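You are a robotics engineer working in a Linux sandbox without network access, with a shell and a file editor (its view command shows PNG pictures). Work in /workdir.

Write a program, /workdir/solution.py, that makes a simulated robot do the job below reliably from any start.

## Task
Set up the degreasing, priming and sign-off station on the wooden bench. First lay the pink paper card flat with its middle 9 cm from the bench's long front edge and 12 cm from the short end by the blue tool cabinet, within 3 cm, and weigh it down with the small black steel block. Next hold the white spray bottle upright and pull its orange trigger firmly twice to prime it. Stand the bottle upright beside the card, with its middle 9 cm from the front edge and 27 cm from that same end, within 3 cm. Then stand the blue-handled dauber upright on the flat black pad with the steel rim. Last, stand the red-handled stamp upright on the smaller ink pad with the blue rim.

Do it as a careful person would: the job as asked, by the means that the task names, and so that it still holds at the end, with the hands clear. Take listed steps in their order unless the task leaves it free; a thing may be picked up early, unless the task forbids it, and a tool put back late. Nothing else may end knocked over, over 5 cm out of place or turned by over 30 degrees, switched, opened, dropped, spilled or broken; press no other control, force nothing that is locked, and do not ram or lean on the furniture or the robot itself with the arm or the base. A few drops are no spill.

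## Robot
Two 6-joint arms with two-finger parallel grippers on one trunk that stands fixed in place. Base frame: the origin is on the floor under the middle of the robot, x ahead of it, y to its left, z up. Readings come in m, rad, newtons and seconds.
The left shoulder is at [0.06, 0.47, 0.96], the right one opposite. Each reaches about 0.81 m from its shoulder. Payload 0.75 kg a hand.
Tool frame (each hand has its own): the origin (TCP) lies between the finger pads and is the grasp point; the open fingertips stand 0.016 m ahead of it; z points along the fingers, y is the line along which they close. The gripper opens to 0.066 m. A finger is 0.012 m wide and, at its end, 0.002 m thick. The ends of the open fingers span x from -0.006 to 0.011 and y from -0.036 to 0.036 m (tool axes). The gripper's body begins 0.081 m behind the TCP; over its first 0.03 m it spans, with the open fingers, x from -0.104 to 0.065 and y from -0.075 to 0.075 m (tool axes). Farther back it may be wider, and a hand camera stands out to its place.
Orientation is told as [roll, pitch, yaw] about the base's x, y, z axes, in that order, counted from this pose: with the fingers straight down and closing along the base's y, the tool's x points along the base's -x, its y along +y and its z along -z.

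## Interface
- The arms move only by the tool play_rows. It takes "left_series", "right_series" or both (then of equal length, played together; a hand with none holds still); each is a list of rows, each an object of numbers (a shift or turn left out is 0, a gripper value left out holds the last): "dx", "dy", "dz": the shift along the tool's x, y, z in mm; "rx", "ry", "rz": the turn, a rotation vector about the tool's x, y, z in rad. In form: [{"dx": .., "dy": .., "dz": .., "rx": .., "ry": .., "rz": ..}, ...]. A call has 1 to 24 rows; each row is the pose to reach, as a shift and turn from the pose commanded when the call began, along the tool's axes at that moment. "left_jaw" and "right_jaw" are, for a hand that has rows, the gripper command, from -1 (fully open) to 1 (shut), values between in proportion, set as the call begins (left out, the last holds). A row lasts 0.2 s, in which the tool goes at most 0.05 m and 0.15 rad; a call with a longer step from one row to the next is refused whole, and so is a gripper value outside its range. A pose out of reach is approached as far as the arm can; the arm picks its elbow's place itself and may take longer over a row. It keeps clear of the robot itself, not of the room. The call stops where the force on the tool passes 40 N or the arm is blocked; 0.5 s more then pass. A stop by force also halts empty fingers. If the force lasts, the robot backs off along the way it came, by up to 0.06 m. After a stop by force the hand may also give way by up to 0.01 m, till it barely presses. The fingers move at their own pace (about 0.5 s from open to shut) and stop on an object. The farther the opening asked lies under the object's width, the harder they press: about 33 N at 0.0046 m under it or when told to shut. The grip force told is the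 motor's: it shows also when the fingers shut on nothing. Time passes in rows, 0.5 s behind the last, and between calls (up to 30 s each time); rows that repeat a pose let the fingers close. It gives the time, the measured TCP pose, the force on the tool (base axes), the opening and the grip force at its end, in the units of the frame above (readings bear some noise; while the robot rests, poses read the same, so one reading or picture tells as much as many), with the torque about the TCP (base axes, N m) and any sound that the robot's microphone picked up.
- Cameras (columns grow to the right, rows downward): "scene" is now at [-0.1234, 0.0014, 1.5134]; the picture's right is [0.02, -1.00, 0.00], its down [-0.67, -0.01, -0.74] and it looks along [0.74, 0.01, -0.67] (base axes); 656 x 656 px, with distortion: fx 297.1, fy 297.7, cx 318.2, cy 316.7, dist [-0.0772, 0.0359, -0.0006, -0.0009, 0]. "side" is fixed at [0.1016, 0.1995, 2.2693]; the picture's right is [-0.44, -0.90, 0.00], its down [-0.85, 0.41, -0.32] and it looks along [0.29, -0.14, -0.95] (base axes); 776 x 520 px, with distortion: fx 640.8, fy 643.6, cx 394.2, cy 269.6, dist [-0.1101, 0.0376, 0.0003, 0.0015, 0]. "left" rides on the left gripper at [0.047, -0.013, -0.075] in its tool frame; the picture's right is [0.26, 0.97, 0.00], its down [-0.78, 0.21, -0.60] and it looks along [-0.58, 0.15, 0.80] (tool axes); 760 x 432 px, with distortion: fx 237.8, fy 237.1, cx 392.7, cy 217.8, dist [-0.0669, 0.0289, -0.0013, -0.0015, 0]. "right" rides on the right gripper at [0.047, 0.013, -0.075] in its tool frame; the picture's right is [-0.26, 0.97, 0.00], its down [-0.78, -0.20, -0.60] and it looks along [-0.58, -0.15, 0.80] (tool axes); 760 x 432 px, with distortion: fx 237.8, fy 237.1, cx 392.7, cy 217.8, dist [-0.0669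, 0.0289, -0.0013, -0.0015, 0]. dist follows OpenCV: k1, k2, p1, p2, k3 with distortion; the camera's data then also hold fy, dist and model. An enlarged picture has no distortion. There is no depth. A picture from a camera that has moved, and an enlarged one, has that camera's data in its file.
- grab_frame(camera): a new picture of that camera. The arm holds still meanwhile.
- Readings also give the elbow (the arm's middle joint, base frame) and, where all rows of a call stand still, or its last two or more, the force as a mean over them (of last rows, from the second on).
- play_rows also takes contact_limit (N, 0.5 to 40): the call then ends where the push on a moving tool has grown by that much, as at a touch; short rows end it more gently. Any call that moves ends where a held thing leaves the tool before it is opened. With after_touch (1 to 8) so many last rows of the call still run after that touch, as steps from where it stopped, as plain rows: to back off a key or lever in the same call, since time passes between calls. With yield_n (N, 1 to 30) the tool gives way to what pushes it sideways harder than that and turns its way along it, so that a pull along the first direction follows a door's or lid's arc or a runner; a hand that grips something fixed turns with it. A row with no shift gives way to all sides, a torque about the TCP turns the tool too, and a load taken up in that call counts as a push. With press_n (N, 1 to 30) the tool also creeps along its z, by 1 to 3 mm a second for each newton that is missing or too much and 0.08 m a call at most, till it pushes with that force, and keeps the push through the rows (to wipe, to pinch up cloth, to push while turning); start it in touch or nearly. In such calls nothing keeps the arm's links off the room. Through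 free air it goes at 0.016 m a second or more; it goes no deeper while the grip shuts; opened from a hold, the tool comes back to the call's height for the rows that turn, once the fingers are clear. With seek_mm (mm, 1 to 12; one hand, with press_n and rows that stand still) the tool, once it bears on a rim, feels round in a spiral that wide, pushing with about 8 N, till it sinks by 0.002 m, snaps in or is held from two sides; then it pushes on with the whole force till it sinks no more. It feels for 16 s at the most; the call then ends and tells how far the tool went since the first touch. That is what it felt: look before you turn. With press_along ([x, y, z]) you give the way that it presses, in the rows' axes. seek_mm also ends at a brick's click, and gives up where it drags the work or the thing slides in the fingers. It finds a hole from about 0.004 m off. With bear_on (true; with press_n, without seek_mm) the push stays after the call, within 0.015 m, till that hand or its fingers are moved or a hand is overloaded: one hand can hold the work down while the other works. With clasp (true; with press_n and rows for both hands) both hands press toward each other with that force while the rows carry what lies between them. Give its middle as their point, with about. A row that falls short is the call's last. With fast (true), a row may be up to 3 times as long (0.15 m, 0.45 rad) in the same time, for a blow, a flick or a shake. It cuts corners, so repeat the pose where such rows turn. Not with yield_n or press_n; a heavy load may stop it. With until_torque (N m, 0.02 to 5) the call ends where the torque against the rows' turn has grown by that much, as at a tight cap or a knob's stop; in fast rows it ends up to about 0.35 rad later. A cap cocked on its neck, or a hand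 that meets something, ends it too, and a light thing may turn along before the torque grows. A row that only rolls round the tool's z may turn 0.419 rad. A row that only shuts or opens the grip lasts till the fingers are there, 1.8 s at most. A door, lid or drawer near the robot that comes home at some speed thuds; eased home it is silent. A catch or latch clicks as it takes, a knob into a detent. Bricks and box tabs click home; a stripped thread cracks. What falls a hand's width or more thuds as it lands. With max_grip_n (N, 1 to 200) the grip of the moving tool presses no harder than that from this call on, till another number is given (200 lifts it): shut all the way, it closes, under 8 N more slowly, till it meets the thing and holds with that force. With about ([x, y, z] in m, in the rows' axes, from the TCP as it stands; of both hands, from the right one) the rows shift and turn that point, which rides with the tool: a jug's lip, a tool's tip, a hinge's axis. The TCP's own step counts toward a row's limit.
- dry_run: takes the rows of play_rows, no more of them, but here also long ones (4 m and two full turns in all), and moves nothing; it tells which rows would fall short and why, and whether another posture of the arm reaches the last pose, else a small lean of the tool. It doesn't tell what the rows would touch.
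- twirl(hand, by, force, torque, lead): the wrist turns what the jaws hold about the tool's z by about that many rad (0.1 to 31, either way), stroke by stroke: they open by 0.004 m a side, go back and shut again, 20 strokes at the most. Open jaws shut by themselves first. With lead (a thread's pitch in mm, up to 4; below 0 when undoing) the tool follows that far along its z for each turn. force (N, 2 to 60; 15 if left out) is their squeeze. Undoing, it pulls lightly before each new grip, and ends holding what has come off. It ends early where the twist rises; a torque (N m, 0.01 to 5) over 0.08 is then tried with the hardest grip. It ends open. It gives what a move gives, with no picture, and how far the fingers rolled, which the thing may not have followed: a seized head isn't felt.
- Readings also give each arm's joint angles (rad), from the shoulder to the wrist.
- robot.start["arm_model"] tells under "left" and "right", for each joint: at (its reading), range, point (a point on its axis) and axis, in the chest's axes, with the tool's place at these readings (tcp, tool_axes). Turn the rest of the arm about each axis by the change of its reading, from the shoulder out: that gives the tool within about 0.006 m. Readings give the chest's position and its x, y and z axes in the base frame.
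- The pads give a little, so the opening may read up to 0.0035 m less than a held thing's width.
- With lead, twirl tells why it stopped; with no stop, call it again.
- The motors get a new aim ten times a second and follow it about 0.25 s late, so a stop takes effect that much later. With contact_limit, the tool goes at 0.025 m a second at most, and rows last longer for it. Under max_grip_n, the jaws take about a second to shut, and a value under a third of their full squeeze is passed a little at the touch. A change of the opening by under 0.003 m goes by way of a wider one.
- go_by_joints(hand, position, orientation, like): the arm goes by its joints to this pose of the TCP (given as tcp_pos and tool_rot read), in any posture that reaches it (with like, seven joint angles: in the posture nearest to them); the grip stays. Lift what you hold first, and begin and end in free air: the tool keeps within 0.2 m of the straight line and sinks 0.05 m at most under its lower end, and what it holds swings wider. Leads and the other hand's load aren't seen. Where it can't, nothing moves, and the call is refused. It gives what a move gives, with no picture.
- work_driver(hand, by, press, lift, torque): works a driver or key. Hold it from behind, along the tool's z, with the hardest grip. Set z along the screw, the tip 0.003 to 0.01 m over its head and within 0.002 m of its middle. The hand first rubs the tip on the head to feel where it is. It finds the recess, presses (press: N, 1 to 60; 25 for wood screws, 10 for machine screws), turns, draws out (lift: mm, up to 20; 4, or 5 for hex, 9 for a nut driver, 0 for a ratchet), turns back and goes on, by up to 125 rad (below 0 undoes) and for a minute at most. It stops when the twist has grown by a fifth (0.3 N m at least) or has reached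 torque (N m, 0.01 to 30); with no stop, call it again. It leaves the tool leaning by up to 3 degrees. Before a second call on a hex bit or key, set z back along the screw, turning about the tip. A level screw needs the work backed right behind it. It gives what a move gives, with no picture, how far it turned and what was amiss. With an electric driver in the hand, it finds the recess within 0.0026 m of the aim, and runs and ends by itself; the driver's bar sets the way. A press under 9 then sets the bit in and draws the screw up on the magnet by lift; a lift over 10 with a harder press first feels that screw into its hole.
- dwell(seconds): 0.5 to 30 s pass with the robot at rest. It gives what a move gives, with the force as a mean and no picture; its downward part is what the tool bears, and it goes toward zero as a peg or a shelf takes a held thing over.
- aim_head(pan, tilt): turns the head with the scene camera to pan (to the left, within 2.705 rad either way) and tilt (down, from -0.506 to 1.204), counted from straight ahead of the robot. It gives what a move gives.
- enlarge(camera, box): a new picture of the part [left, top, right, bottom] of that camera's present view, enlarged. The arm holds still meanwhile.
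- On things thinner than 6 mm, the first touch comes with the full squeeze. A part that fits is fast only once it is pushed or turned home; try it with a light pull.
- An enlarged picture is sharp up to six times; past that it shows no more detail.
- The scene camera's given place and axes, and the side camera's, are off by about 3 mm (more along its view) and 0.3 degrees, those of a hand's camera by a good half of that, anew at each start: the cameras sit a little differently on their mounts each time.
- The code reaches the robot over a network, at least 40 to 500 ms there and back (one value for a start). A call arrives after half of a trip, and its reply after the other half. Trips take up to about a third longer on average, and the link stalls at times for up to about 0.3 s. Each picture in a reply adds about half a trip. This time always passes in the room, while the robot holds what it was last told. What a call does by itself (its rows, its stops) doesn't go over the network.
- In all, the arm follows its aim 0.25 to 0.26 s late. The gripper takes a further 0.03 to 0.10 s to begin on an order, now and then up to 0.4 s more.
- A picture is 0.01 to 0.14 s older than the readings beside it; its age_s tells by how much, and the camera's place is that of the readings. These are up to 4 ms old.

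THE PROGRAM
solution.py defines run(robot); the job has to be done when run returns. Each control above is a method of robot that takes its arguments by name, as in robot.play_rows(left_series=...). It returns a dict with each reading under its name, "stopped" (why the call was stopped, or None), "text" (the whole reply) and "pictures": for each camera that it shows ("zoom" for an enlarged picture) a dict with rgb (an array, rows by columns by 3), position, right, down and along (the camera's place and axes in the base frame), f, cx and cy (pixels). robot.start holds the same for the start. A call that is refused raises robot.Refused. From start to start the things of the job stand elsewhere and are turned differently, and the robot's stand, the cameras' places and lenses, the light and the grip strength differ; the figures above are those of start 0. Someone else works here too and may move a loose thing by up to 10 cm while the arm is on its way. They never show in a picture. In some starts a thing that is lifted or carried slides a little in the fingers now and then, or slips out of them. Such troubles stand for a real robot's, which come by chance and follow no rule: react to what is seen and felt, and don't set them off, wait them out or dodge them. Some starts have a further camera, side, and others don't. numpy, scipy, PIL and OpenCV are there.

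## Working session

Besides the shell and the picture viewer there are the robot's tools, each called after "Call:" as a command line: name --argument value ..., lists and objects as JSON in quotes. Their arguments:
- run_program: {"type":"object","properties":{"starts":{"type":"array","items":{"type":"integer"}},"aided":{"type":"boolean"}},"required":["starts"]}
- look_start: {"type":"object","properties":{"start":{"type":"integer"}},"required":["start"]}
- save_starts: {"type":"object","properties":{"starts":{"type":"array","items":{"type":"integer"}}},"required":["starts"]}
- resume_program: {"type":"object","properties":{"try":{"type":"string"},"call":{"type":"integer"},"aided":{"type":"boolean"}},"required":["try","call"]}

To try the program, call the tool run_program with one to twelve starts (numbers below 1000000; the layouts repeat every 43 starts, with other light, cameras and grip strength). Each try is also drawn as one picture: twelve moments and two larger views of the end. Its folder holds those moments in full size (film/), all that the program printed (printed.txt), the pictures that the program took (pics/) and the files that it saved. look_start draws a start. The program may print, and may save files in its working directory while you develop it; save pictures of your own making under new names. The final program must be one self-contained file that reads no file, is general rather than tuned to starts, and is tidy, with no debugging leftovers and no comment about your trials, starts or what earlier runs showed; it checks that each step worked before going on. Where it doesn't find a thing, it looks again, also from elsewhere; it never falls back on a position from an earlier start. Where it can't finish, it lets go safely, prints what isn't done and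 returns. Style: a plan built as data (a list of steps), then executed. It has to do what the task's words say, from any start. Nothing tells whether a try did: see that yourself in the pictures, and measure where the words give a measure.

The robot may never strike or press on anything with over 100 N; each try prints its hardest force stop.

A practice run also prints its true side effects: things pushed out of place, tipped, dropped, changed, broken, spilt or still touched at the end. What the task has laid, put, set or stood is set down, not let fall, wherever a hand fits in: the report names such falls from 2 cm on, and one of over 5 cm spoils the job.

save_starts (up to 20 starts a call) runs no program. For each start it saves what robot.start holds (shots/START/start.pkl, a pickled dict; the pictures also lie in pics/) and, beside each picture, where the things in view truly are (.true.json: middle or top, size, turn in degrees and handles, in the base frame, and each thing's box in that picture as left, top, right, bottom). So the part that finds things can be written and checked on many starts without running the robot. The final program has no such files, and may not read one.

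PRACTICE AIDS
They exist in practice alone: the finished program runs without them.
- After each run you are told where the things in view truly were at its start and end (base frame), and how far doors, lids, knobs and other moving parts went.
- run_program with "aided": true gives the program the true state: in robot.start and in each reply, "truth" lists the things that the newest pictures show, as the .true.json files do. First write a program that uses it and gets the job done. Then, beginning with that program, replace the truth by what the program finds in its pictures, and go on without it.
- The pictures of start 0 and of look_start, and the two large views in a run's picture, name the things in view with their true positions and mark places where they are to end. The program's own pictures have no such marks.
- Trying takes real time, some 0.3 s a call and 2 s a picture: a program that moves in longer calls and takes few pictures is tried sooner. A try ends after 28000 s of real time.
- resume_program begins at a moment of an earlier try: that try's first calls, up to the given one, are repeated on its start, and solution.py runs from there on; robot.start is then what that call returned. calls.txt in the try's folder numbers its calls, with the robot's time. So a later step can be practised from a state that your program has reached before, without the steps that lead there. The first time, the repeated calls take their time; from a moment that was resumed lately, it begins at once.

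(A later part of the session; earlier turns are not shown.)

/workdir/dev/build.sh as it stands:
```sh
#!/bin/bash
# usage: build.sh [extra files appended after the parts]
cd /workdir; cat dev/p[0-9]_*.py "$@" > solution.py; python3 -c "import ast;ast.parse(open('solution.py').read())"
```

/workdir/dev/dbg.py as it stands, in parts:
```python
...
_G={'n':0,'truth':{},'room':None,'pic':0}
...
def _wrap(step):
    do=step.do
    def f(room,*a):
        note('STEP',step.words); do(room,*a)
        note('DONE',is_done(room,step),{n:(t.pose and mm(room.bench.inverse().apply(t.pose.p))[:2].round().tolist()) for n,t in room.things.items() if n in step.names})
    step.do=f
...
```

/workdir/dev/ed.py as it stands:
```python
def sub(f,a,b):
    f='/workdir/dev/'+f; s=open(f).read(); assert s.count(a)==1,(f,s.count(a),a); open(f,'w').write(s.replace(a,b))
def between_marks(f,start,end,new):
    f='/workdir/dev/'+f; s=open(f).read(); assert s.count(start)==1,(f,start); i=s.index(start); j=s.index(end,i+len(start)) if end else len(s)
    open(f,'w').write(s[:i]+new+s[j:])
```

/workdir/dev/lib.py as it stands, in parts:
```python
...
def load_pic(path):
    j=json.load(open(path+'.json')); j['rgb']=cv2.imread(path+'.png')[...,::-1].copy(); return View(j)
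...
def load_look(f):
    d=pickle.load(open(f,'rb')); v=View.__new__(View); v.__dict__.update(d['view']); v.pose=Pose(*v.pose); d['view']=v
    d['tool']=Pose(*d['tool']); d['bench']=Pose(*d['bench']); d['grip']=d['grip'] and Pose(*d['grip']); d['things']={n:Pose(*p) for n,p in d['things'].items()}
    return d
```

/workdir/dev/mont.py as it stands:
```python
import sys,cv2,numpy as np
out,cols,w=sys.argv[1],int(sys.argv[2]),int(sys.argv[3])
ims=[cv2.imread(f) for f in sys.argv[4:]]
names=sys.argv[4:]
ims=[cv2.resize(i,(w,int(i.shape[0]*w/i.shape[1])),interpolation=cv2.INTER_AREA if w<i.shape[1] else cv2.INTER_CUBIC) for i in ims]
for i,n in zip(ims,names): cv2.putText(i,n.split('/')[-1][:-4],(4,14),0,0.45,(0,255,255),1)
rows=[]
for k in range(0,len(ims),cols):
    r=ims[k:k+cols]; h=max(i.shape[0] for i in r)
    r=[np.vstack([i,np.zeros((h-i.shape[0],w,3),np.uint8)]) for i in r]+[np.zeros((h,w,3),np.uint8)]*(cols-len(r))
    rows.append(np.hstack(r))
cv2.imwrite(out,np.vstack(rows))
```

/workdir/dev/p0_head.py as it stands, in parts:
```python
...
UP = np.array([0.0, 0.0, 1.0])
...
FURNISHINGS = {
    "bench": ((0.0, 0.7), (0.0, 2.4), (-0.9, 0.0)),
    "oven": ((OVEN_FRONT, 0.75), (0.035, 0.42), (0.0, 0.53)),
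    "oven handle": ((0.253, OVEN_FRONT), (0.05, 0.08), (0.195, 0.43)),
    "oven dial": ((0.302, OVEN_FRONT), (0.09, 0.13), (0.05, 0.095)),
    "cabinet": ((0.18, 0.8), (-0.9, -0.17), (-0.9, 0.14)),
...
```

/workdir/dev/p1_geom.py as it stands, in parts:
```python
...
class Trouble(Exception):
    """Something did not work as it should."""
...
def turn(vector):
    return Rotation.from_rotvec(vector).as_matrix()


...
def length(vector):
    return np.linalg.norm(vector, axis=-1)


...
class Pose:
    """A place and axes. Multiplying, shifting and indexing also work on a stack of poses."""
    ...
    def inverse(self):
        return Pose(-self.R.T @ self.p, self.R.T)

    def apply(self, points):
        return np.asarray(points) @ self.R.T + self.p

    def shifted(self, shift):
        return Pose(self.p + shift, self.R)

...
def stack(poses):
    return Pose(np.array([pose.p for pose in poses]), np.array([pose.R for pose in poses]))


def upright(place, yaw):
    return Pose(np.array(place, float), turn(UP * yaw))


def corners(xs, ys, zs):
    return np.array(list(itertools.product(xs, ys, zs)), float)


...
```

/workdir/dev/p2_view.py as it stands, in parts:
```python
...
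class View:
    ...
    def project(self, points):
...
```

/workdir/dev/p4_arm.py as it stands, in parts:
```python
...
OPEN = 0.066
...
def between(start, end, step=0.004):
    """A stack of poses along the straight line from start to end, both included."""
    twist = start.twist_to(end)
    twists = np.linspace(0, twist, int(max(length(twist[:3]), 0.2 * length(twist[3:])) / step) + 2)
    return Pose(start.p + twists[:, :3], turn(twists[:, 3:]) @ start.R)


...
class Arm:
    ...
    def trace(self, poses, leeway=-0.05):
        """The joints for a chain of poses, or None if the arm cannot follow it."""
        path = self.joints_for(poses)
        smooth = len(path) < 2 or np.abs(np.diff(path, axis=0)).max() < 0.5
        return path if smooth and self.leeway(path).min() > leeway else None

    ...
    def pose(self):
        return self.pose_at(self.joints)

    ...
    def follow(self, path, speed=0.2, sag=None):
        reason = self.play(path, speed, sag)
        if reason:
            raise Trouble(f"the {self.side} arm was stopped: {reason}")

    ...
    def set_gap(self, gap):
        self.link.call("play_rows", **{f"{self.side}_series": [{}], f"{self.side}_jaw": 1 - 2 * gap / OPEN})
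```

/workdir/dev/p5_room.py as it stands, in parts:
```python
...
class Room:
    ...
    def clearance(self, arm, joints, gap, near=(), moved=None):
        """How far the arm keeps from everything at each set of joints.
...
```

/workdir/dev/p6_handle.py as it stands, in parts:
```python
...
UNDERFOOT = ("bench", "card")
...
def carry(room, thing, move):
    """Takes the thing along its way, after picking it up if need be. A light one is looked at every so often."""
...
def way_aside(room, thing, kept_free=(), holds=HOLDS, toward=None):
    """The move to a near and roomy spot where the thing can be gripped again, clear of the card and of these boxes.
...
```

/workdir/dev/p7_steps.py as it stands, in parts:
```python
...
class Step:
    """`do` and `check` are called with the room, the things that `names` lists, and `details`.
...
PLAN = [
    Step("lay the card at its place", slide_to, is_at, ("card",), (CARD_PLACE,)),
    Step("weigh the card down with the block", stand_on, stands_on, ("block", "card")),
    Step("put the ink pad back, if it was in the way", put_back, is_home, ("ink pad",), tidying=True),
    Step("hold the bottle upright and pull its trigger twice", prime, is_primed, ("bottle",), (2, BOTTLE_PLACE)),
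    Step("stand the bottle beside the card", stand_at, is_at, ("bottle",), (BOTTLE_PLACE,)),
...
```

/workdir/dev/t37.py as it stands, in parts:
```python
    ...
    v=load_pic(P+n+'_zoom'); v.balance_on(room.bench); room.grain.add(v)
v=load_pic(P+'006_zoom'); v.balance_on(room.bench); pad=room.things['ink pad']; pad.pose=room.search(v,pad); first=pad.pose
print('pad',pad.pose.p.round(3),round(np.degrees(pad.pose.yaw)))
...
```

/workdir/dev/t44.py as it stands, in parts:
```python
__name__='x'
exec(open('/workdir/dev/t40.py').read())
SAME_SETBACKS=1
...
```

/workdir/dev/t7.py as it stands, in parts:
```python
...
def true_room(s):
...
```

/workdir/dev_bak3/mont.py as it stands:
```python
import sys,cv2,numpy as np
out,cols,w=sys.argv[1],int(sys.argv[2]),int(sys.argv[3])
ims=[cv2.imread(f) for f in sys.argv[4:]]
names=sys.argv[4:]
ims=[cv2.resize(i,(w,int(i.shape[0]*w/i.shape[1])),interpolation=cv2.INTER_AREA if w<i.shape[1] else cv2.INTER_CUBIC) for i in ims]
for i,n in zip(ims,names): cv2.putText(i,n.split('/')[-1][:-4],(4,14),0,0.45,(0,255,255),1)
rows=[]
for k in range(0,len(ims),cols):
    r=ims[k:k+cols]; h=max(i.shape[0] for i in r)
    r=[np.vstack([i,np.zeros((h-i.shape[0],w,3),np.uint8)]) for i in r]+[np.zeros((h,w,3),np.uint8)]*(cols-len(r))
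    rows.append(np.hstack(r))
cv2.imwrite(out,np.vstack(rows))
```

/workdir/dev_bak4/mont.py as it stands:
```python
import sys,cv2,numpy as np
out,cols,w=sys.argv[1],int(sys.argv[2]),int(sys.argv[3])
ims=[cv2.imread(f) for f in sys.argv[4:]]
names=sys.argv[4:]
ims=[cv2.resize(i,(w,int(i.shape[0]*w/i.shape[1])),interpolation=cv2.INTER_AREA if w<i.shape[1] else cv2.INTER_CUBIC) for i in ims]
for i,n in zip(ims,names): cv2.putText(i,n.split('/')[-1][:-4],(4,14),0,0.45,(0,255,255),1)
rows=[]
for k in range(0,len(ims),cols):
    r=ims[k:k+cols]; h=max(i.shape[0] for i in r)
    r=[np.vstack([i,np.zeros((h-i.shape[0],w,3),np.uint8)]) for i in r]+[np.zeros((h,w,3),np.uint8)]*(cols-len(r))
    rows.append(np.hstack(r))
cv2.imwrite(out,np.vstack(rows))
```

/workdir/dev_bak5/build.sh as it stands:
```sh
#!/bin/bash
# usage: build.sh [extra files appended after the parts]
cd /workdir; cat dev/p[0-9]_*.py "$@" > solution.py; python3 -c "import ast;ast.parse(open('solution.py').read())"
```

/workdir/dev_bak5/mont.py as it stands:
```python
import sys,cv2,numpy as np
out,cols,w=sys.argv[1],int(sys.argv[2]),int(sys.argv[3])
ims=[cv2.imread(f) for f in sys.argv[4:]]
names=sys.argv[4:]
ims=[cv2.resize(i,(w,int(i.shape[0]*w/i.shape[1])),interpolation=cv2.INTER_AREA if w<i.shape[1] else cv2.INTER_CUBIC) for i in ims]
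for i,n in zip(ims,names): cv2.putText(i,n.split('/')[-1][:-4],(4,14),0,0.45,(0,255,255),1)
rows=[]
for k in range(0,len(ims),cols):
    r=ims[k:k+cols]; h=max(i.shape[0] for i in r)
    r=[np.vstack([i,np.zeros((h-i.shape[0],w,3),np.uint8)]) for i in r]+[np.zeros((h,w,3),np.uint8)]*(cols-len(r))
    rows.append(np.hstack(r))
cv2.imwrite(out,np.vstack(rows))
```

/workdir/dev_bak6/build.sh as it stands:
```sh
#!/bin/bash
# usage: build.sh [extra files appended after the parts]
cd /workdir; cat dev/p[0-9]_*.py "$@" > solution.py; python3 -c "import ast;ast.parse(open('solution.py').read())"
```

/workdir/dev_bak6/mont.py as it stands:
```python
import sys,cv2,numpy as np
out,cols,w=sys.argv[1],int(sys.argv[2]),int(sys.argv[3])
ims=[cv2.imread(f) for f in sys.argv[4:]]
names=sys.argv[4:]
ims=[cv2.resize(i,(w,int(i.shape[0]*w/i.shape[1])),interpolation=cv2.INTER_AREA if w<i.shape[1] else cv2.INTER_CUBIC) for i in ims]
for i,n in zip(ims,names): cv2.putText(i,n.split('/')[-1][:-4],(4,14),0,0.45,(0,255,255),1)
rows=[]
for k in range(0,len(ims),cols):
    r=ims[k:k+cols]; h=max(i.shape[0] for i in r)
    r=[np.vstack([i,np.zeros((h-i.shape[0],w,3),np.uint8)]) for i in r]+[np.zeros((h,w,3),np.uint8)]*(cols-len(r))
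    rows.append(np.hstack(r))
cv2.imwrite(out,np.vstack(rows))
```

```bash
cd /workdir; grep "^\[25[01]\]\|^\[264\]\|^\[278\]\|^\[232\]" runs/042_start90/trace.txt | sed 's/  */ /g' | cut -c1-150; cat > dev/t45.py <<'EOF'
exec(open('/workdir/dev/lib.py').read())
tiles=[]
for n in (249,263,277):
    d=load_look(f'runs/042_start90/look{n}.pkl'); v=d['view']; im=v.rgb[...,::-1].copy(); B=d['bench']
    for name in ('oven','oven dial'):
        P=B.apply(corners(*FURNISHINGS[name])); 
        for i,j in itertools.combinations(range(8),2):
            if (np.abs(B.inverse().apply(P[i])-B.inverse().apply(P[j]))>1e-6).sum()==1:
                L=np.linspace(P[i],P[j],60); L=L[(L-v.pose.p)@v.pose.R[:,2]>0.05]
                for p in v.project(L) if len(L) else []:
                    if np.abs(p).max()<2000: cv2.circle(im,tuple(int(x) for x in p),1,(0,255,0),-1)
    tiles.append(cv2.resize(im[:330,180:640],None,fx=1.2,fy=1.2)); print(n,B.p,np.degrees(B.yaw),B.inverse().apply(d['things']['stamp'].p))
cv2.imwrite('m.png',np.hstack(tiles))
EOF
python3 dev/t45.py
```

```text
[232] play r 2 t 373.8 F [-19.4, -2.3, 1.2] gap 0.0544 0.0 
[232] at [ 716.6 -313.4 65. ] miss [-0.5 -0.1 0.6] [-0. -0.2 -0.1] dq [ 0. -4. 7. 10. -5. -12.] lead [ 5. 6. -11. -13. -1. 7.]
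[250] play r 2 t 401.8 F [-37.8, -6.0, 4.2] gap 0.0531 0.1 
[250] at [ 722.3 -309.8 65.9] miss [-0.8 -2.4 1.5] [ 0.1 0.2 -0.2] dq [-4. -6. 3. -7. 4. 10.] lead [ 8. 25. -18. -1. -11. 5.]
[251] play r 2 t 402.7 F [-1.4, -1.7, 4.5] gap 0.0551 0.1 stopped in row 2 (right hand): the force on the tool passed its limit at 40 N (the readings 
[251] at [ 721.9 -309.3 65.7] miss [-1.3 -2. 1.3] [ 0.2 0.7 -0.1] dq [ -4. -5. -1. -18. 12. 25.] lead [ 0. -0. 0. 0. 0. 0.]
[251] TROUBLE the right arm was stopped: stopped in row 2 (right hand): the force on the tool passed its limit at 40 N (the readings are from after th
[264] play r 2 t 426.1 F [9.4, -1.1, 5.5] gap 0.0535 0.1 stopped in row 2 (right hand): the force on the tool passed its limit at 40 N (the readings a
[264] at [ 721. -311.9 66.5] miss [-2.1 -3.8 1.6] [ 0.3 0.5 -0.1] dq [-8. -9. 11. 6. 10. -1.] lead [ 0. 0. -0. 0. 0. 0.]
[264] TROUBLE the right arm was stopped: stopped in row 2 (right hand): the force on the tool passed its limit at 40 N (the readings are from after th
[278] play r 2 t 449.4 F [-25.7, -4.1, 2.5] gap 0.0512 0.0 
[278] at [ 723.2 -306.7 63.8] miss [-0.1 0.1 -0.6] [-0.2 0.1 -0.2] dq [ 2. -0. -0. -14. -3. 14.] lead [ -1. 20. -13. 12. 15. -9.]
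249 [ 0.42844646 -0.34824089  0.9       ] -0.12057651694356043 [0.29654871 0.04329825 0.        ]
263 [ 0.42844646 -0.34824089  0.9       ] -0.12057651694356043 [0.29668964 0.04285854 0.        ]
277 [ 0.42844646 -0.34824089  0.9       ] -0.12057651694356043 [0.29662951 0.04291842 0.        ]
```

View /workdir/m.png

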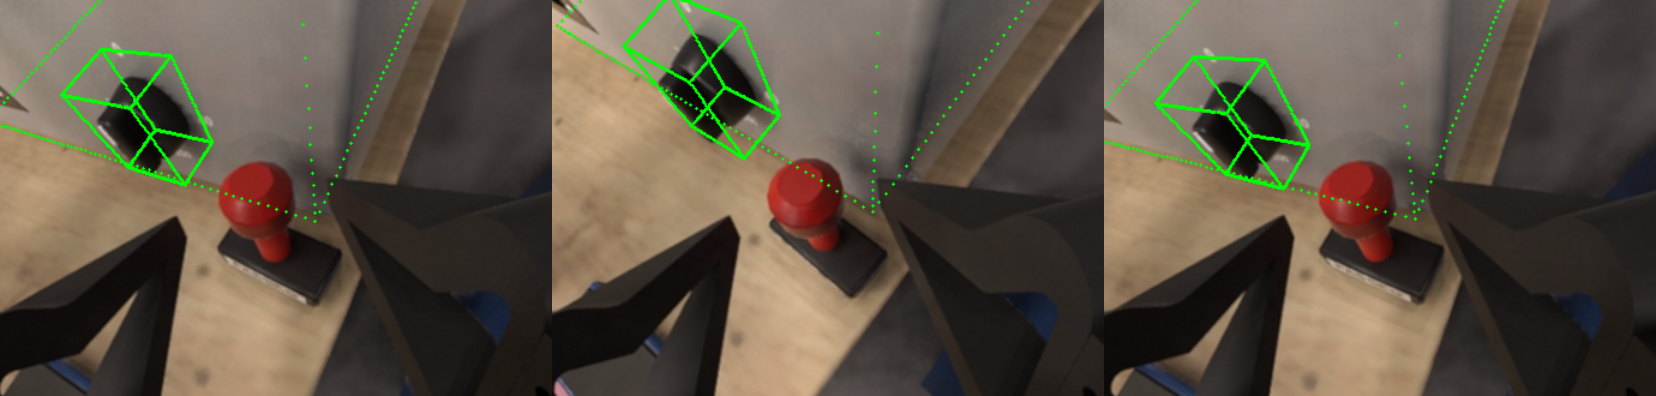

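```bash
cd /workdir; for s in 4 47 133 5; do awk '/STEP stand the stamp/{f=1} f&&/ play /{print}' runs/042_start$s/trace.txt | sed 's/  */ /g' | cut -c1-70 | head -5 | tail -3; echo; done; cat > solution.py <<'EOF'
def run(robot):
    r=robot.grab_frame(camera="right")
    print({k:v for k,v in robot.start.items() if k.startswith("right_")})
    robot.enlarge(camera="right",box=[330,60,570,240])
    try:
        robot.grab_frame(camera="side")
    except robot.Refused as e: print(e)
    for dz in (-2,-2,-2,-2,-2):
        r=robot.play_rows(right_series=[{"dz":dz}]*3)
        print(r["right_tcp_pos"],r["right_force"],r["right_finger_gap"],r["stopped"])
    robot.grab_frame(camera="right")
EOF
```

```text
[154] play r 1 {'right_jaw': -0.64} t 252.8 F [-1.1, -1.7, -5.6] gap 0
[155] play r 22 t 257.9 F [-16.9, -1.4, -1.9] gap 0.0536 0.0 
[157] play r 5 t 261.3 F [-18.9, -0.9, -2.5] gap 0.0536 0.1 

[199] play r 1 {'right_jaw': -0.64} t 355.8 F [-2.3, 3.0, -6.8] gap 0.
[200] play r 22 t 360.9 F [-15.2, -1.4, -0.3] gap 0.0539 0.0 
[202] play r 3 t 364.1 F [-16.7, -0.5, 0.8] gap 0.0539 0.1 

[145] play r 1 {'right_jaw': -0.64} t 241.5 F [1.0, -3.0, 2.7] gap 0.0
[146] play r 22 t 246.6 F [-14.6, -0.8, 0.2] gap 0.0544 0.1 
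[148] play r 3 t 248.9 F [-17.3, 1.1, -0.1] gap 0.0544 0.0 

[220] play r 1 {'right_jaw': -0.64} t 341.6 F [-2.2, 2.0, -5.8] gap 0.
[221] play r 21 t 346.7 F [-17.5, -1.0, -0.4] gap 0.0541 0.1 
[223] play r 3 t 349.3 F [-21.1, 2.3, -0.3] gap 0.0541 0.1 
```

Call:
resume_program --try "042_start90" --call 250 --aided true

```text
start 90: the program ran to its end; ended at 407 s after 9 calls; force stops 1, the hardest at 40 N; side effects: stamp tipped; picture: runs/043_start90/film.png
truly, at the start (base frame, m): index card middle [0.498, -0.083, 0.901], turned -180.0 degrees; fitting bench top top [0.78, 0.85, 0.9], turned -90.0 degrees; setting block middle [0.48, -0.32, 0.912], turned -180.0 degrees; spray bottle middle [0.549, 0.03, 1.035], turned 90.0 degrees; spray bottle trigger middle [0.549, -0.006, 1.125], turned to -0.0 degrees (shut 0.0, open 20.0); primer dauber middle [0.477, 0.299, 0.942], turned -64.0 degrees; primer pad middle [0.56, 0.226, 0.909], turned -93.0 degrees; rubber stamp middle [0.721, -0.313, 0.939], turned -128.0 degrees; ink pad middle [0.548, -0.237, 0.907], turned -78.0 degrees
truly, at the end (base frame, m): index card middle [0.503, -0.229, 0.901], turned 179.0 degrees; fitting bench top top [0.78, 0.85, 0.9], turned -90.0 degrees; setting block middle [0.49, -0.23, 0.915], turned 121.0 degrees; spray bottle middle [0.514, -0.068, 1.035], turned 90.0 degrees; spray bottle trigger middle [0.515, -0.105, 1.125], turned to -0.0 degrees (shut 0.0, open 20.0); primer dauber middle [0.559, 0.222, 0.961], turned -73.0 degrees; primer pad middle [0.56, 0.226, 0.909], turned -93.0 degrees; rubber stamp middle [0.68, -0.304, 0.915], turned -95.0 degrees; ink pad middle [0.59, -0.234, 0.908], turned -88.0 degrees; warming oven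 heat dial middle [0.744, -0.24, 0.972], turned to -0.0 degrees (shut 0.0, open 270.0); warming oven door middle [0.761, -0.134, 1.215], turned to 0.0 degrees (shut 0.0, open 110.0); plastic cup middle [0.55, 0.56, 0.95], turned -180.0 degrees; kitchen scale tare button middle [0.514, 0.725, 0.919], slid to -0.0 (shut 0.0, open 0.002)
truly, parts that move: spray bottle trigger turns from 0 (shut) to 20 (open) degrees: -0 at the start, -0 to 20 on the way, -0 at the end; kitchen scale tare button slides from 0 (shut) to 2 (open) mm: -0 at the start, -0 to -0 on the way, -0 at the end; warming oven heat dial turns from 0 (shut) to 270 (open) degrees: -0 at the start, -0 to -0 on the way, -0 at the end; warming oven door turns from 0 (shut) to 110 (open) degrees: 0 at the start, 0 to 0 on the way, 0 at the end; right fitting bench drawer slides from 0 (shut) to 465 (open) mm: 0 at the start, 0 to 0 on the way, 0 at the end
{'right_tcp_pos': [0.7286, -0.3251, 0.9706], 'right_tool_rot': [-0.019, 1.071, -2.569], 'right_force': [-9.3, -2.0, 2.9], 'right_moment': [-0.19, -0.37, -0.68], 'right_finger_gap': 0.0545, 'right_grasp_force': 0.0, 'right_joint angles': [0.089, 0.695, 0.0, 1.166, 1.063, 0.51, 1.89], 'right_elbow': [0.2979, -0.4479, 1.1523]}
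[0.7279, -0.3255, 0.9686] [14.5, 1.7, 0.3] 0.0526 None
[0.7267, -0.3257, 0.9649] [17.5, 1.0, -1.0] 0.0526 None
[0.7258, -0.3269, 0.9632] [18.6, 1.4, -2.1] 0.0526 None
[0.7244, -0.3278, 0.9597] [20.9, 1.6, -1.9] 0.0526 None
[0.722, -0.3289, 0.9583] [23.5, 2.4, -4.0] 0.0526 None
```

```bash
cd /workdir; cp /tmp/clean_041.py solution.py; ls runs/043_start90/pics/*.png | tail -6; python3 dev/mont.py m.png 2 700 $(ls runs/043_start90/pics/*.png | tail -4 | grep -v scene); tail -14 runs/043_start90/calls.txt | cut -c1-120
```

```text
runs/043_start90/pics/289_right.png
runs/043_start90/pics/290_zoom.png
runs/043_start90/pics/291_side.png
runs/043_start90/pics/297_right.png
246 395.2 s play_rows
247 395.3 s grab_frame
248 397.7 s play_rows
249 397.8 s grab_frame
250 400.3 s play_rows
251 400.4 s grab_frame
252 400.6 s enlarge
253 400.8 s grab_frame
254 402.0 s play_rows
255 403.2 s play_rows
256 404.4 s play_rows
257 405.6 s play_rows
258 406.8 s play_rows
259 406.9 s grab_frame
```

View /workdir/m.png

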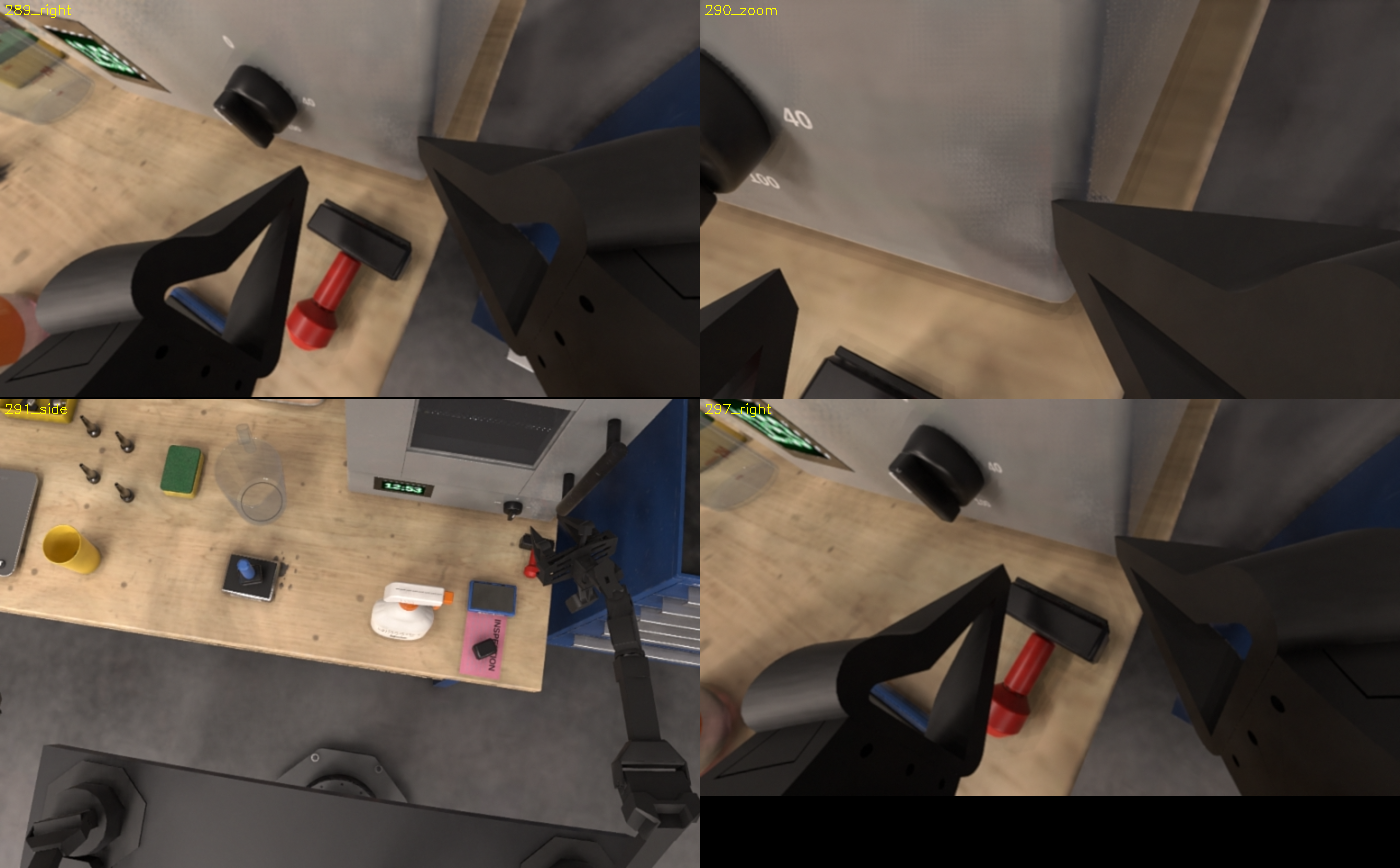

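```bash
cd /workdir; cat > dev/t46.py <<'EOF'
exec(open('/workdir/dev/lib.py').read())
tiles=[]; seen=[]
for f in sorted(glob.glob('runs/042_start*/look*.pkl')):
    d=load_look(f); v=d['view']; B=d['bench']
    if d['side']!='right': continue
    e=B.inverse().apply(v.pose.p); P=B.apply(np.array([[0.325,0.025,0.0],[0.325,0.025,0.08]]))
    if ((P-v.pose.p)@v.pose.R[:,2]<0.05).any() or length(e-[0.325,0.025,0])>0.3: continue
    px=v.project(P)
    if (px<30).any() or (px[:,0]>730).any() or (px[:,1]>300).any() or v.hidden[int(px[0,1]),int(px[0,0])]: continue
    if any(length(e-s)<0.045 for s in seen): continue
    seen.append(e); k=5; c=px[0]+[0,-20]; M=np.array([[k,0,200-k*c[0]],[0,k,200-k*c[1]]],float)
    im=cv2.warpAffine(v.rgb[...,::-1],M,(400,400),flags=cv2.INTER_CUBIC); im=np.clip(im*1.5,0,255).astype(np.uint8)
    for (x,y),col in (((0.33,0.035),(0,255,0)),((0.32,0.02),(0,0,255))):
        for L in (np.linspace([x,y,0],[x,y,0.1],21),np.linspace([x,y,0],[x,y+0.1,0],21),np.linspace([x,y,0],[x+0.1,y,0],21)):
            for p in v.project(B.apply(L)): cv2.circle(im,tuple(int(a) for a in M@[*p,1]),2,col,-1)
    cv2.putText(im,str((e*1000).round().astype(int)),(4,14),0,0.5,(0,255,255),1); tiles.append(im)
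tiles=tiles[:8]; tiles+=[np.zeros_like(tiles[0])]*(-len(tiles)%4)
cv2.imwrite('m.png',np.vstack([np.hstack(tiles[i:i+4]) for i in range(0,len(tiles),4)])); print(len(seen))
EOF
python3 dev/t46.py; grep -n "OVEN_FRONT" dev/p*.py | cut -c1-150
```

```text
3
dev/p0_head.py:24:OVEN_FRONT = 0.33
dev/p0_head.py:29:    "oven": ((OVEN_FRONT, 0.75), (0.035, 0.42), (0.0, 0.53)),
dev/p0_head.py:30:    "oven handle": ((0.253, OVEN_FRONT), (0.05, 0.08), (0.195, 0.43)),
dev/p0_head.py:31:    "oven dial": ((0.302, OVEN_FRONT), (0.09, 0.13), (0.05, 0.095)),
dev/p3_things.py:139:        self.on_bench = (behind[..., 0] > 0.002) & (behind[..., 1] > 0.002) & (behind[..., 0] < OVEN_FRONT - 0.005)
dev/p5_room.py:126:            if 0 < x < OVEN_FRONT - 0.015 and y > 0 and in_view and sighting.fit > least_fit:
```

View /workdir/m.png

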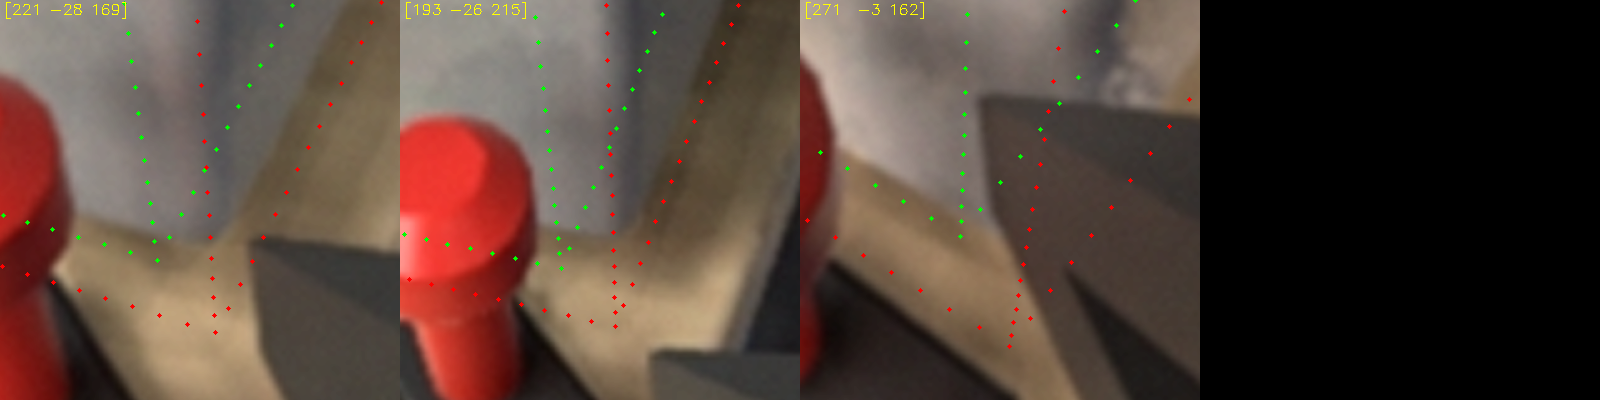

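```bash
cd /workdir; cat > dev/t47.py <<'EOF'
__name__='x'
exec(open('/workdir/dev/t40.py').read())
rows=[]
for s in range(43):
    room=true_room(s)
    for n,t in room.things.items():
        P=room.bench.inverse().apply(t.pose.apply(corners(*t.boxes[0]))); k=P[:,0].argmax()
        if P[k,1]<0.42: rows.append((round(P[k,0]*1000),round(P[k,1]*1000),s,n))
print(sorted(rows)[::-1][:12])
tiles=[]
for run in ('042_start90','042_start47','042_start38'):
    d=load_look(sorted(glob.glob(f'runs/{run}/look*.pkl'))[0]); B=d['bench']
    for f in ('006_zoom','000_side'):
        try: v=load_pic(f'runs/{run}/pics/{f}')
        except Exception: continue
        xs=np.arange(0.40,0.27,-0.0005); ys=np.arange(0.3,-0.01,-0.0005)
        G=np.stack([*np.meshgrid(xs,ys,indexing='ij'),np.zeros((len(xs),len(ys)))],-1)
        px=v.project(B.apply(G.reshape(-1,3))).reshape(len(xs),len(ys),2).astype(np.float32)
        im=cv2.remap(v.rgb[...,::-1].copy(),px[...,0],px[...,1],cv2.INTER_CUBIC)
        for x in (0.31,0.32,0.33,0.34,0.35,0.36):
            r=int((0.40-x)/0.0005); im[r,::6]=(0,255,0); cv2.putText(im,str(x),(2,r),0,0.35,(0,255,255),1)
        print(run,f,B.inverse().apply(v.pose.p).round(2)); tiles.append(im)
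tiles+=[np.zeros_like(tiles[0])]*(len(tiles)%2)
cv2.imwrite('m.png',np.vstack([np.hstack(tiles[i:i+2]) for i in range(0,len(tiles),2)]))
EOF
python3 dev/t47.py; cut -c1-3 /tmp/mc_a.txt | sort | uniq -c; grep -h BAD /tmp/mc_a.txt | cut -c1-300
```

```text
[(340, 156, 34, 'ink pad'), (334, 239, 13, 'ink pad'), (332, 226, 37, 'ink pad'), (329, 190, 40, 'ink pad'), (329, 143, 19, 'ink pad'), (329, 125, 18, 'ink pad'), (328, 85, 39, 'ink pad'), (326, 212, 30, 'ink pad'), (325, 75, 29, 'stamp'), (324, 65, 14, 'ink pad'), (322, 117, 26, 'ink pad'), (322, 52, 4, 'stamp')]
042_start90 006_zoom [-0.55  0.35  0.61]
042_start90 000_side [-0.11  0.34  1.04]
042_start47 006_zoom [-0.54  0.35  0.64]
042_start47 000_side [-0.28  0.28  1.01]
042_start38 006_zoom [-0.55  0.36  0.64]
042_start38 000_side [-0.3   0.7   1.34]
      2 BAD
    170 ok 
BAD 33 32 4 56s DRAG | card r h7 t30b (90,120) | bloc r h-34 t15T (89,118) | bott l h-93 t90T (90,278) | <dauber to [249. 779.]> ['dauber', 'stamp'] {'no spot was found to set the dauber aside': 4} 
BAD 19 40 -2 60s DRAG | card r h120 t30b (90,120) | bloc r h0 t0b (88,121) | bott l h-94 t90T (91,278) | <dauber to [253. 727.]> ['dauber', 'stamp'] {'no spot was found to set the dauber aside': 4} 
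```

View /workdir/m.png

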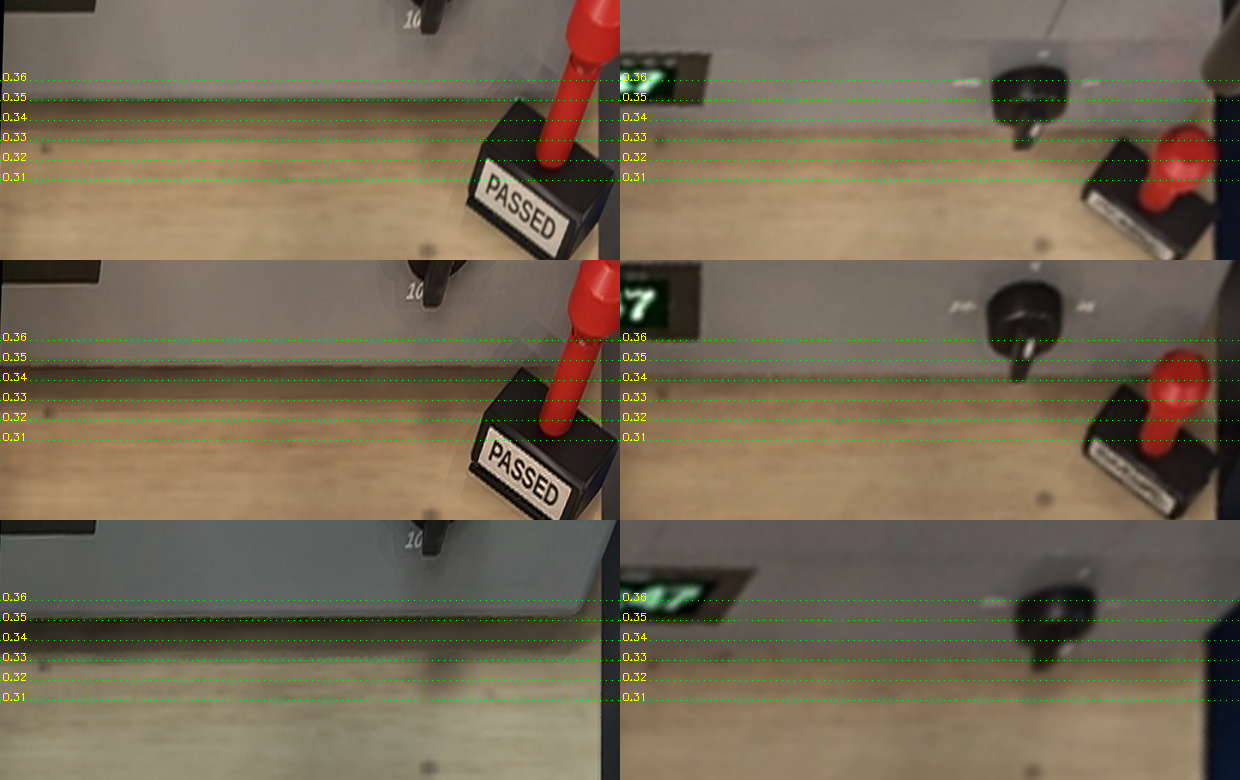

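```bash
cd /workdir; python3 - <<'EOF'
exec(open('dev/ed.py').read())
sub('p0_head.py','(0.035, 0.42)','(0.018, 0.42)')
EOF
ls -d runs/0[2-4][0-9]_* | awk -F'[/_]' '$2>=21' | wc -l; grep -l "slipped\|left the tool" runs/0[2-4]*/printed.txt | while read f; do echo "$f: $(grep -h 'slipped\|left the tool' $f | cut -c1-50 | tr '\n' '|') -> $(tail -1 $f | cut -c1-70)"; done; echo; grep -h "Setback" runs/03[4-9]*/printed.txt runs/04*/printed.txt | cut -c1-90 | sort | uniq -c | sort -rn; sed -n 130,264p dev/p3_things.py
```

```text
169
runs/022_start14/printed.txt: Setback: the stamp slipped out of the hand.|Setback: the right arm was stopped: stopped in row| -> All steps are done.
runs/024_start84/printed.txt: Setback: the stamp slipped out of the hand.| -> All steps are done.
runs/034_start159/printed.txt: Setback: the stamp slipped out of the hand.|Setback: the right arm was stopped: stopped in row| -> All steps are done.
runs/035_start176/printed.txt: Setback: the ink pad slipped out of the hand.| -> All steps are done.
runs/041_start219/printed.txt: Setback: the stamp slipped out of the hand.|Setback: the right arm was stopped: stopped in row| -> All steps are done.
runs/042_start90/printed.txt: Setback: the stamp slipped out of the hand.| -> All steps are done.

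      4 Setback: no spot was found to set the ink pad aside.
      3 Setback: the stamp slipped out of the hand.
      2 Setback: the right arm was stopped: stopped in row 2 (right hand): the force on the tool p
      2 Setback: the right arm was stopped: stopped in row 1 (right hand): the held thing left the
      2 Setback: the bottle has slid down in the fingers.
      1 Setback: the right arm was stopped: stopped in row 6 (right hand): the force on the tool p
      1 Setback: the ink pad slipped out of the hand.
      1 Setback: the ink pad is no longer at its place.
      1 Setback: something is in the way of the right hand.
        local = offsets @ self.axes
        depth = np.maximum(local[:, 2:], 0.03)
        self.low = np.clip(((local[:, :2] - slack) / depth).min(0), -1.5, 0)
        span = np.clip(((local[:, :2] + slack) / depth).max(0), 0, 1.5) - self.low
        self.focal = np.sqrt(self.PIXELS / span.prod())
        u, v = np.meshgrid(*(low + np.arange(int(size * self.focal)) / self.focal for low, size in zip(self.low, span)))
        rays = np.stack([u, v, np.ones_like(u)], -1) @ self.axes.T
        self.colours, self.seen = view.balanced(self.eye + rays)
        behind = bench.inverse().apply(self.eye + rays * (bench.p[2] - self.eye[2]) / np.minimum(rays[..., 2:], -1e-3))
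        self.on_bench = (behind[..., 0] > 0.002) & (behind[..., 1] > 0.002) & (behind[..., 0] < OVEN_FRONT - 0.005)
        self.nearest = np.full(u.shape, np.inf, np.float32)
        hulls = [hull for other in others if other.height > 0.005 for hull in other.hulls()]
        for hull in sorted(hulls, key=self.range_of, reverse=True):
            self.paint(self.nearest, hull, self.range_of(hull))
        self.cues, self.telling = [], []
        self.gains = np.zeros((len(thing.parts) + 1, *u.shape), np.float32)
        for gain, (colour, hull) in zip(self.gains[1:], thing.parts):
            self.cues.append(cue(colour, self.colours) if colour else np.full(u.shape, 0.5))
            visible = self.seen & (self.nearest > self.range_of(pose.apply(hull)) + (0.2 if thing.flat else 0.0))
            gain[:] = (2 * self.cues[-1] - 1) * visible
            if colour in PLAIN_COLOURS:
                visible &= self.on_bench & np.isinf(self.nearest)
                gain[:] = 0.5 * np.where(visible, gain, np.minimum(gain, 0))
            self.telling.append(visible)
        self.index = np.arange(u.size)
        ranges = [self.range_of(hull) for hull in thing.hulls(pose)]
        self.order = range(len(ranges)) if thing.flat else np.argsort(ranges)[::-1].tolist()

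    def range_of(self, hull):
        return float(length(hull.mean(0) - self.eye))

    def paint(self, image, hull, value):
        local = (hull - self.eye) @ self.axes
        if local[:, 2].min() > 0.005:
            pixels = np.clip((local[:, :2] / local[:, 2:] - self.low) * self.focal, -3e3, 3e3)
            cv2.fillConvexPoly(image, cv2.convexHull((pixels * 16).astype(np.int32)), value, shift=4)

    def labels(self, pose):
        labels = np.zeros(self.seen.shape, np.uint8)
        hulls = self.thing.hulls(pose)
        for number in self.order:
            self.paint(labels, hulls[number], number + 1)
        return labels

    def score(self, pose):
        return self.gains.ravel()[self.labels(pose).ravel() * np.int64(self.index.size) + self.index].sum()

    def climb(self, pose, twists, scales, reach=0.06):
        """Tries the twists, in ever smaller steps, for as long as they make the thing fit better."""
        start, best = pose.p, self.score(pose)
        moves = [sign * twist for twist in twists for sign in (1, -1)]
        for scale in scales:
            for _ in range(12):
                before = best
                for move in moves:
                    trial = pose.nudged(move * scale)
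                    score = self.score(trial) if length(trial.p - start) < reach else -np.inf
                    if score > best:
                        best, pose = score, trial
                if best == before:
                    break
        return best, pose

    def sighting(self, pose):
        labels = self.labels(pose)
        samples = {}
        for number, (colour, _) in enumerate(self.thing.parts):
            values = self.cues[number][(labels == number + 1) & self.telling[number]]
            samples[colour] = np.r_[samples.get(colour, []), values]
        area = max((labels > 0).sum(), 1)
        shares = [values.mean() for colour, values in samples.items() if colour and len(values) > 0.04 * area]
        halo = (cv2.dilate(labels, np.ones((17, 17))) > 0) & (cv2.dilate(labels, np.ones((7, 7))) == 0)
        halo &= self.seen & np.isinf(self.nearest) & (self.on_bench | (self.thing.mark[0] != "dark"))
        spill = cue(self.thing.mark[0], self.colours[halo]).mean() if halo.sum() > 20 else 0.0
        shown = sum(map(len, samples.values()))
        breadth = np.sqrt(shown) / self.focal * length(pose.p - self.eye)
        return Sighting(pose, min(shares, default=0.0) - spill, shown / area, breadth)


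@dataclass
class Sighting:
    """A pose, how well the thing there explains the picture (1 at best), and what part of it is in view.

    `breadth` is the side of a square that is as large as that part looks.
    """
    pose: Pose
    fit: float
    in_view: float
    breadth: float


SLIDES = np.array([[1, 0, 0, 0, 0, 0], [0, 1, 0, 0, 0, 0], [0.7, 0.7, 0, 0, 0, 0], [0.7, -0.7, 0, 0, 0, 0],
                   [0, 0, 0, 0, 0, 30]]) * 0.001


def fit_thing(view, thing, guess, bench, others, any_turn=False):
    """Where near the guess the thing best fits the picture.

    A view from beside a tall thing does not tell how far off it is, nor a flat thing's corner which way round it lies.
    """
    slides = SLIDES
    if thing.tall and view.pose.p[2] < guess.p[2] + 2 * thing.height:
        slides = np.array([np.r_[unit(np.cross(UP, guess.p - view.pose.p)) * 0.001, 0, 0, 0], SLIDES[-1]])
    silhouette = Silhouette(view, thing, guess, bench, others)
    turns, reach = (0.0,), 0.03
    if any_turn:
        turns, reach = np.arange(0, thing.symmetry, np.pi / 4), 0.06
    elif thing.flat and silhouette.sighting(guess).in_view > 0.6:
        turns = 0.0, np.pi / 2
    starts = [silhouette.climb(guess.nudged(np.r_[0, 0, 0, UP * angle]), slides, (8, 3), reach) for angle in turns]
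    pose = max(starts, key=lambda start: start[0])[1]
    pose = upright(pose.p, guess.yaw + thing.least_turn(guess, pose))
    silhouette = Silhouette(view, thing, pose, bench, others, slack=0.012)
    return silhouette.sighting(silhouette.climb(pose, slides, (3, 1.2, 0.5), 0.012)[1])


def spot(view, thing, bench, others):
    """Places where the picture shows a patch like the thing's mark: near its old place, if that is known."""
    colour, height, width = thing.mark
    cell = 0.003
    xs, ys = np.arange(-0.03, 0.33, cell), np.arange(-0.01, 0.98, cell)
    points = level_grid(bench.shifted(UP * height), xs, ys)
    colours, seen = view.covered([hull for other in others for hull in other.hulls()], 2).balanced(points)
    like = cue(colour, colours) * seen
    size = int(width / cell) | 1
    strength = cv2.blur(like, (size, size)) - 0.7 * cv2.blur(like, (2 * size + 1, 2 * size + 1))
    strength[(xs < 0.0) | (xs > 0.32)] = strength[:, ys < 0.005] = 0
    if thing.pose:
        strength[length((points - thing.pose.p)[..., :2]) > 0.15] = 0
    places = []
    while len(places) < 4 and strength.max() > 0.04:
        place = points[np.unravel_index(strength.argmax(), strength.shape)]
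        places.append(place - UP * height)
        strength[length(points - place) < max(width, 0.03)] = 0
    return places
```

```bash
cd /workdir; cat dev/p1_geom.py; export OMP_NUM_THREADS=1 OPENBLAS_NUM_THREADS=1; nohup python3 dev/t40.py 50:51 99 > /tmp/mc_c.txt 2>&1 &
```

```text
# ---------------------------------------------------------------- geometry

class Trouble(Exception):
    """Something did not work as it should."""


class Moved(Trouble):
    """A thing is not where it was seen before, and its new place is known."""


class NoWay(Trouble):
    """No arm can do this as things stand."""


def turn(vector):
    return Rotation.from_rotvec(vector).as_matrix()


def turn_vector(matrix):
    return Rotation.from_matrix(matrix).as_rotvec()


def length(vector):
    return np.linalg.norm(vector, axis=-1)


def unit(vector):
    return vector / np.linalg.norm(vector, axis=-1, keepdims=True)


def ramp(value, low, high):
    return np.clip((value - low) / (high - low), 0.0, 1.0)


@dataclass
class Pose:
    """A place and axes. Multiplying, shifting and indexing also work on a stack of poses."""
    p: np.ndarray
    R: np.ndarray = field(default_factory=lambda: np.eye(3))

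    def __mul__(self, other):
        return Pose(self.p + (self.R @ other.p[..., None])[..., 0], self.R @ other.R)

    def __getitem__(self, index):
        return Pose(self.p[index], self.R[index])

    def inverse(self):
        return Pose(-self.R.T @ self.p, self.R.T)

    def apply(self, points):
        return np.asarray(points) @ self.R.T + self.p

    def shifted(self, shift):
        return Pose(self.p + shift, self.R)

    def nudged(self, twist):
        """Shifted by twist[:3] and turned about its own origin by twist[3:]."""
        return Pose(self.p + twist[:3], turn(twist[3:]) @ self.R)

    def twist_to(self, other):
        return np.r_[other.p - self.p, turn_vector(other.R @ self.R.T)]

    @property
    def yaw(self):
        return np.arctan2(self.R[1, 0] - self.R[0, 1], self.R[0, 0] + self.R[1, 1])


def stack(poses):
    return Pose(np.array([pose.p for pose in poses]), np.array([pose.R for pose in poses]))


def upright(place, yaw):
    return Pose(np.array(place, float), turn(UP * yaw))


def corners(xs, ys, zs):
    return np.array(list(itertools.product(xs, ys, zs)), float)


def slab(size_x, size_y, bottom, top, rounding=0.0):
    """Corner points of a box about the z axis, with its upright edges rounded off."""
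    x, y = size_x / 2, size_y / 2
    return np.vstack([corners((-x, x), (rounding - y, y - rounding), (bottom, top)),
                      corners((rounding - x, x - rounding), (-y, y), (bottom, top))])


def rings(*levels):
    """Points of a round body, from (height, radius) or (height, radius along x, radius along y)."""
    angle = np.arange(16) * np.pi / 8
    return np.vstack([np.c_[level[1] * np.cos(angle), level[-1] * np.sin(angle), np.full(16, level[0])]
                      for level in levels])
```

```bash
cd /workdir; cat > dev/x9.py <<'EOF'

def _tip(room, stamp, pad):
    """test only: lets the stamp go while it leans, so that it falls over"""
    _G['away'] = True
    move = way_aside(room, stamp, toward=pad.pose.p)
    carry(room, stamp, move); arm = move.arm
    for sign in (1, -1):
        lean = stamp.pose * Pose(UP * 0.066) * Pose(np.zeros(3), turn([sign * 0.6, 0, 0])) * Pose(UP * -0.066)
        tool = lean.shifted(UP * -0.02) * arm.grip
        path = arm.trace(between(arm.pose, tool))
        if path is not None and room.clearance(arm, path, OPEN, UNDERFOOT).min() > 0.0:
            arm.follow(path, 0.1); break
    arm.set_gap(OPEN); arm.held = None
    stamp.pose = upright(move.goal.p, stamp.pose.yaw)
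    raise Trouble("the stamp slipped out of the hand")
_st = Step("test: tip", _tip, lambda room, stamp, pad: _G.get('away', False), ("stamp", "ink pad")); _wrap(_st)
PLAN[:] = [_st, PLAN[-1]]
_next=next_step
def next_step(room):
    s=_next(room); room.finished=room.finished[1:]; return s
EOF
bash dev/build.sh dev/dbg.py dev/x9.py; cut -c1-3 /tmp/mc_c.txt | sort | uniq -c; grep "{\|BAD" /tmp/mc_c.txt | cut -c1-300
```

```text
      3 ok 
```

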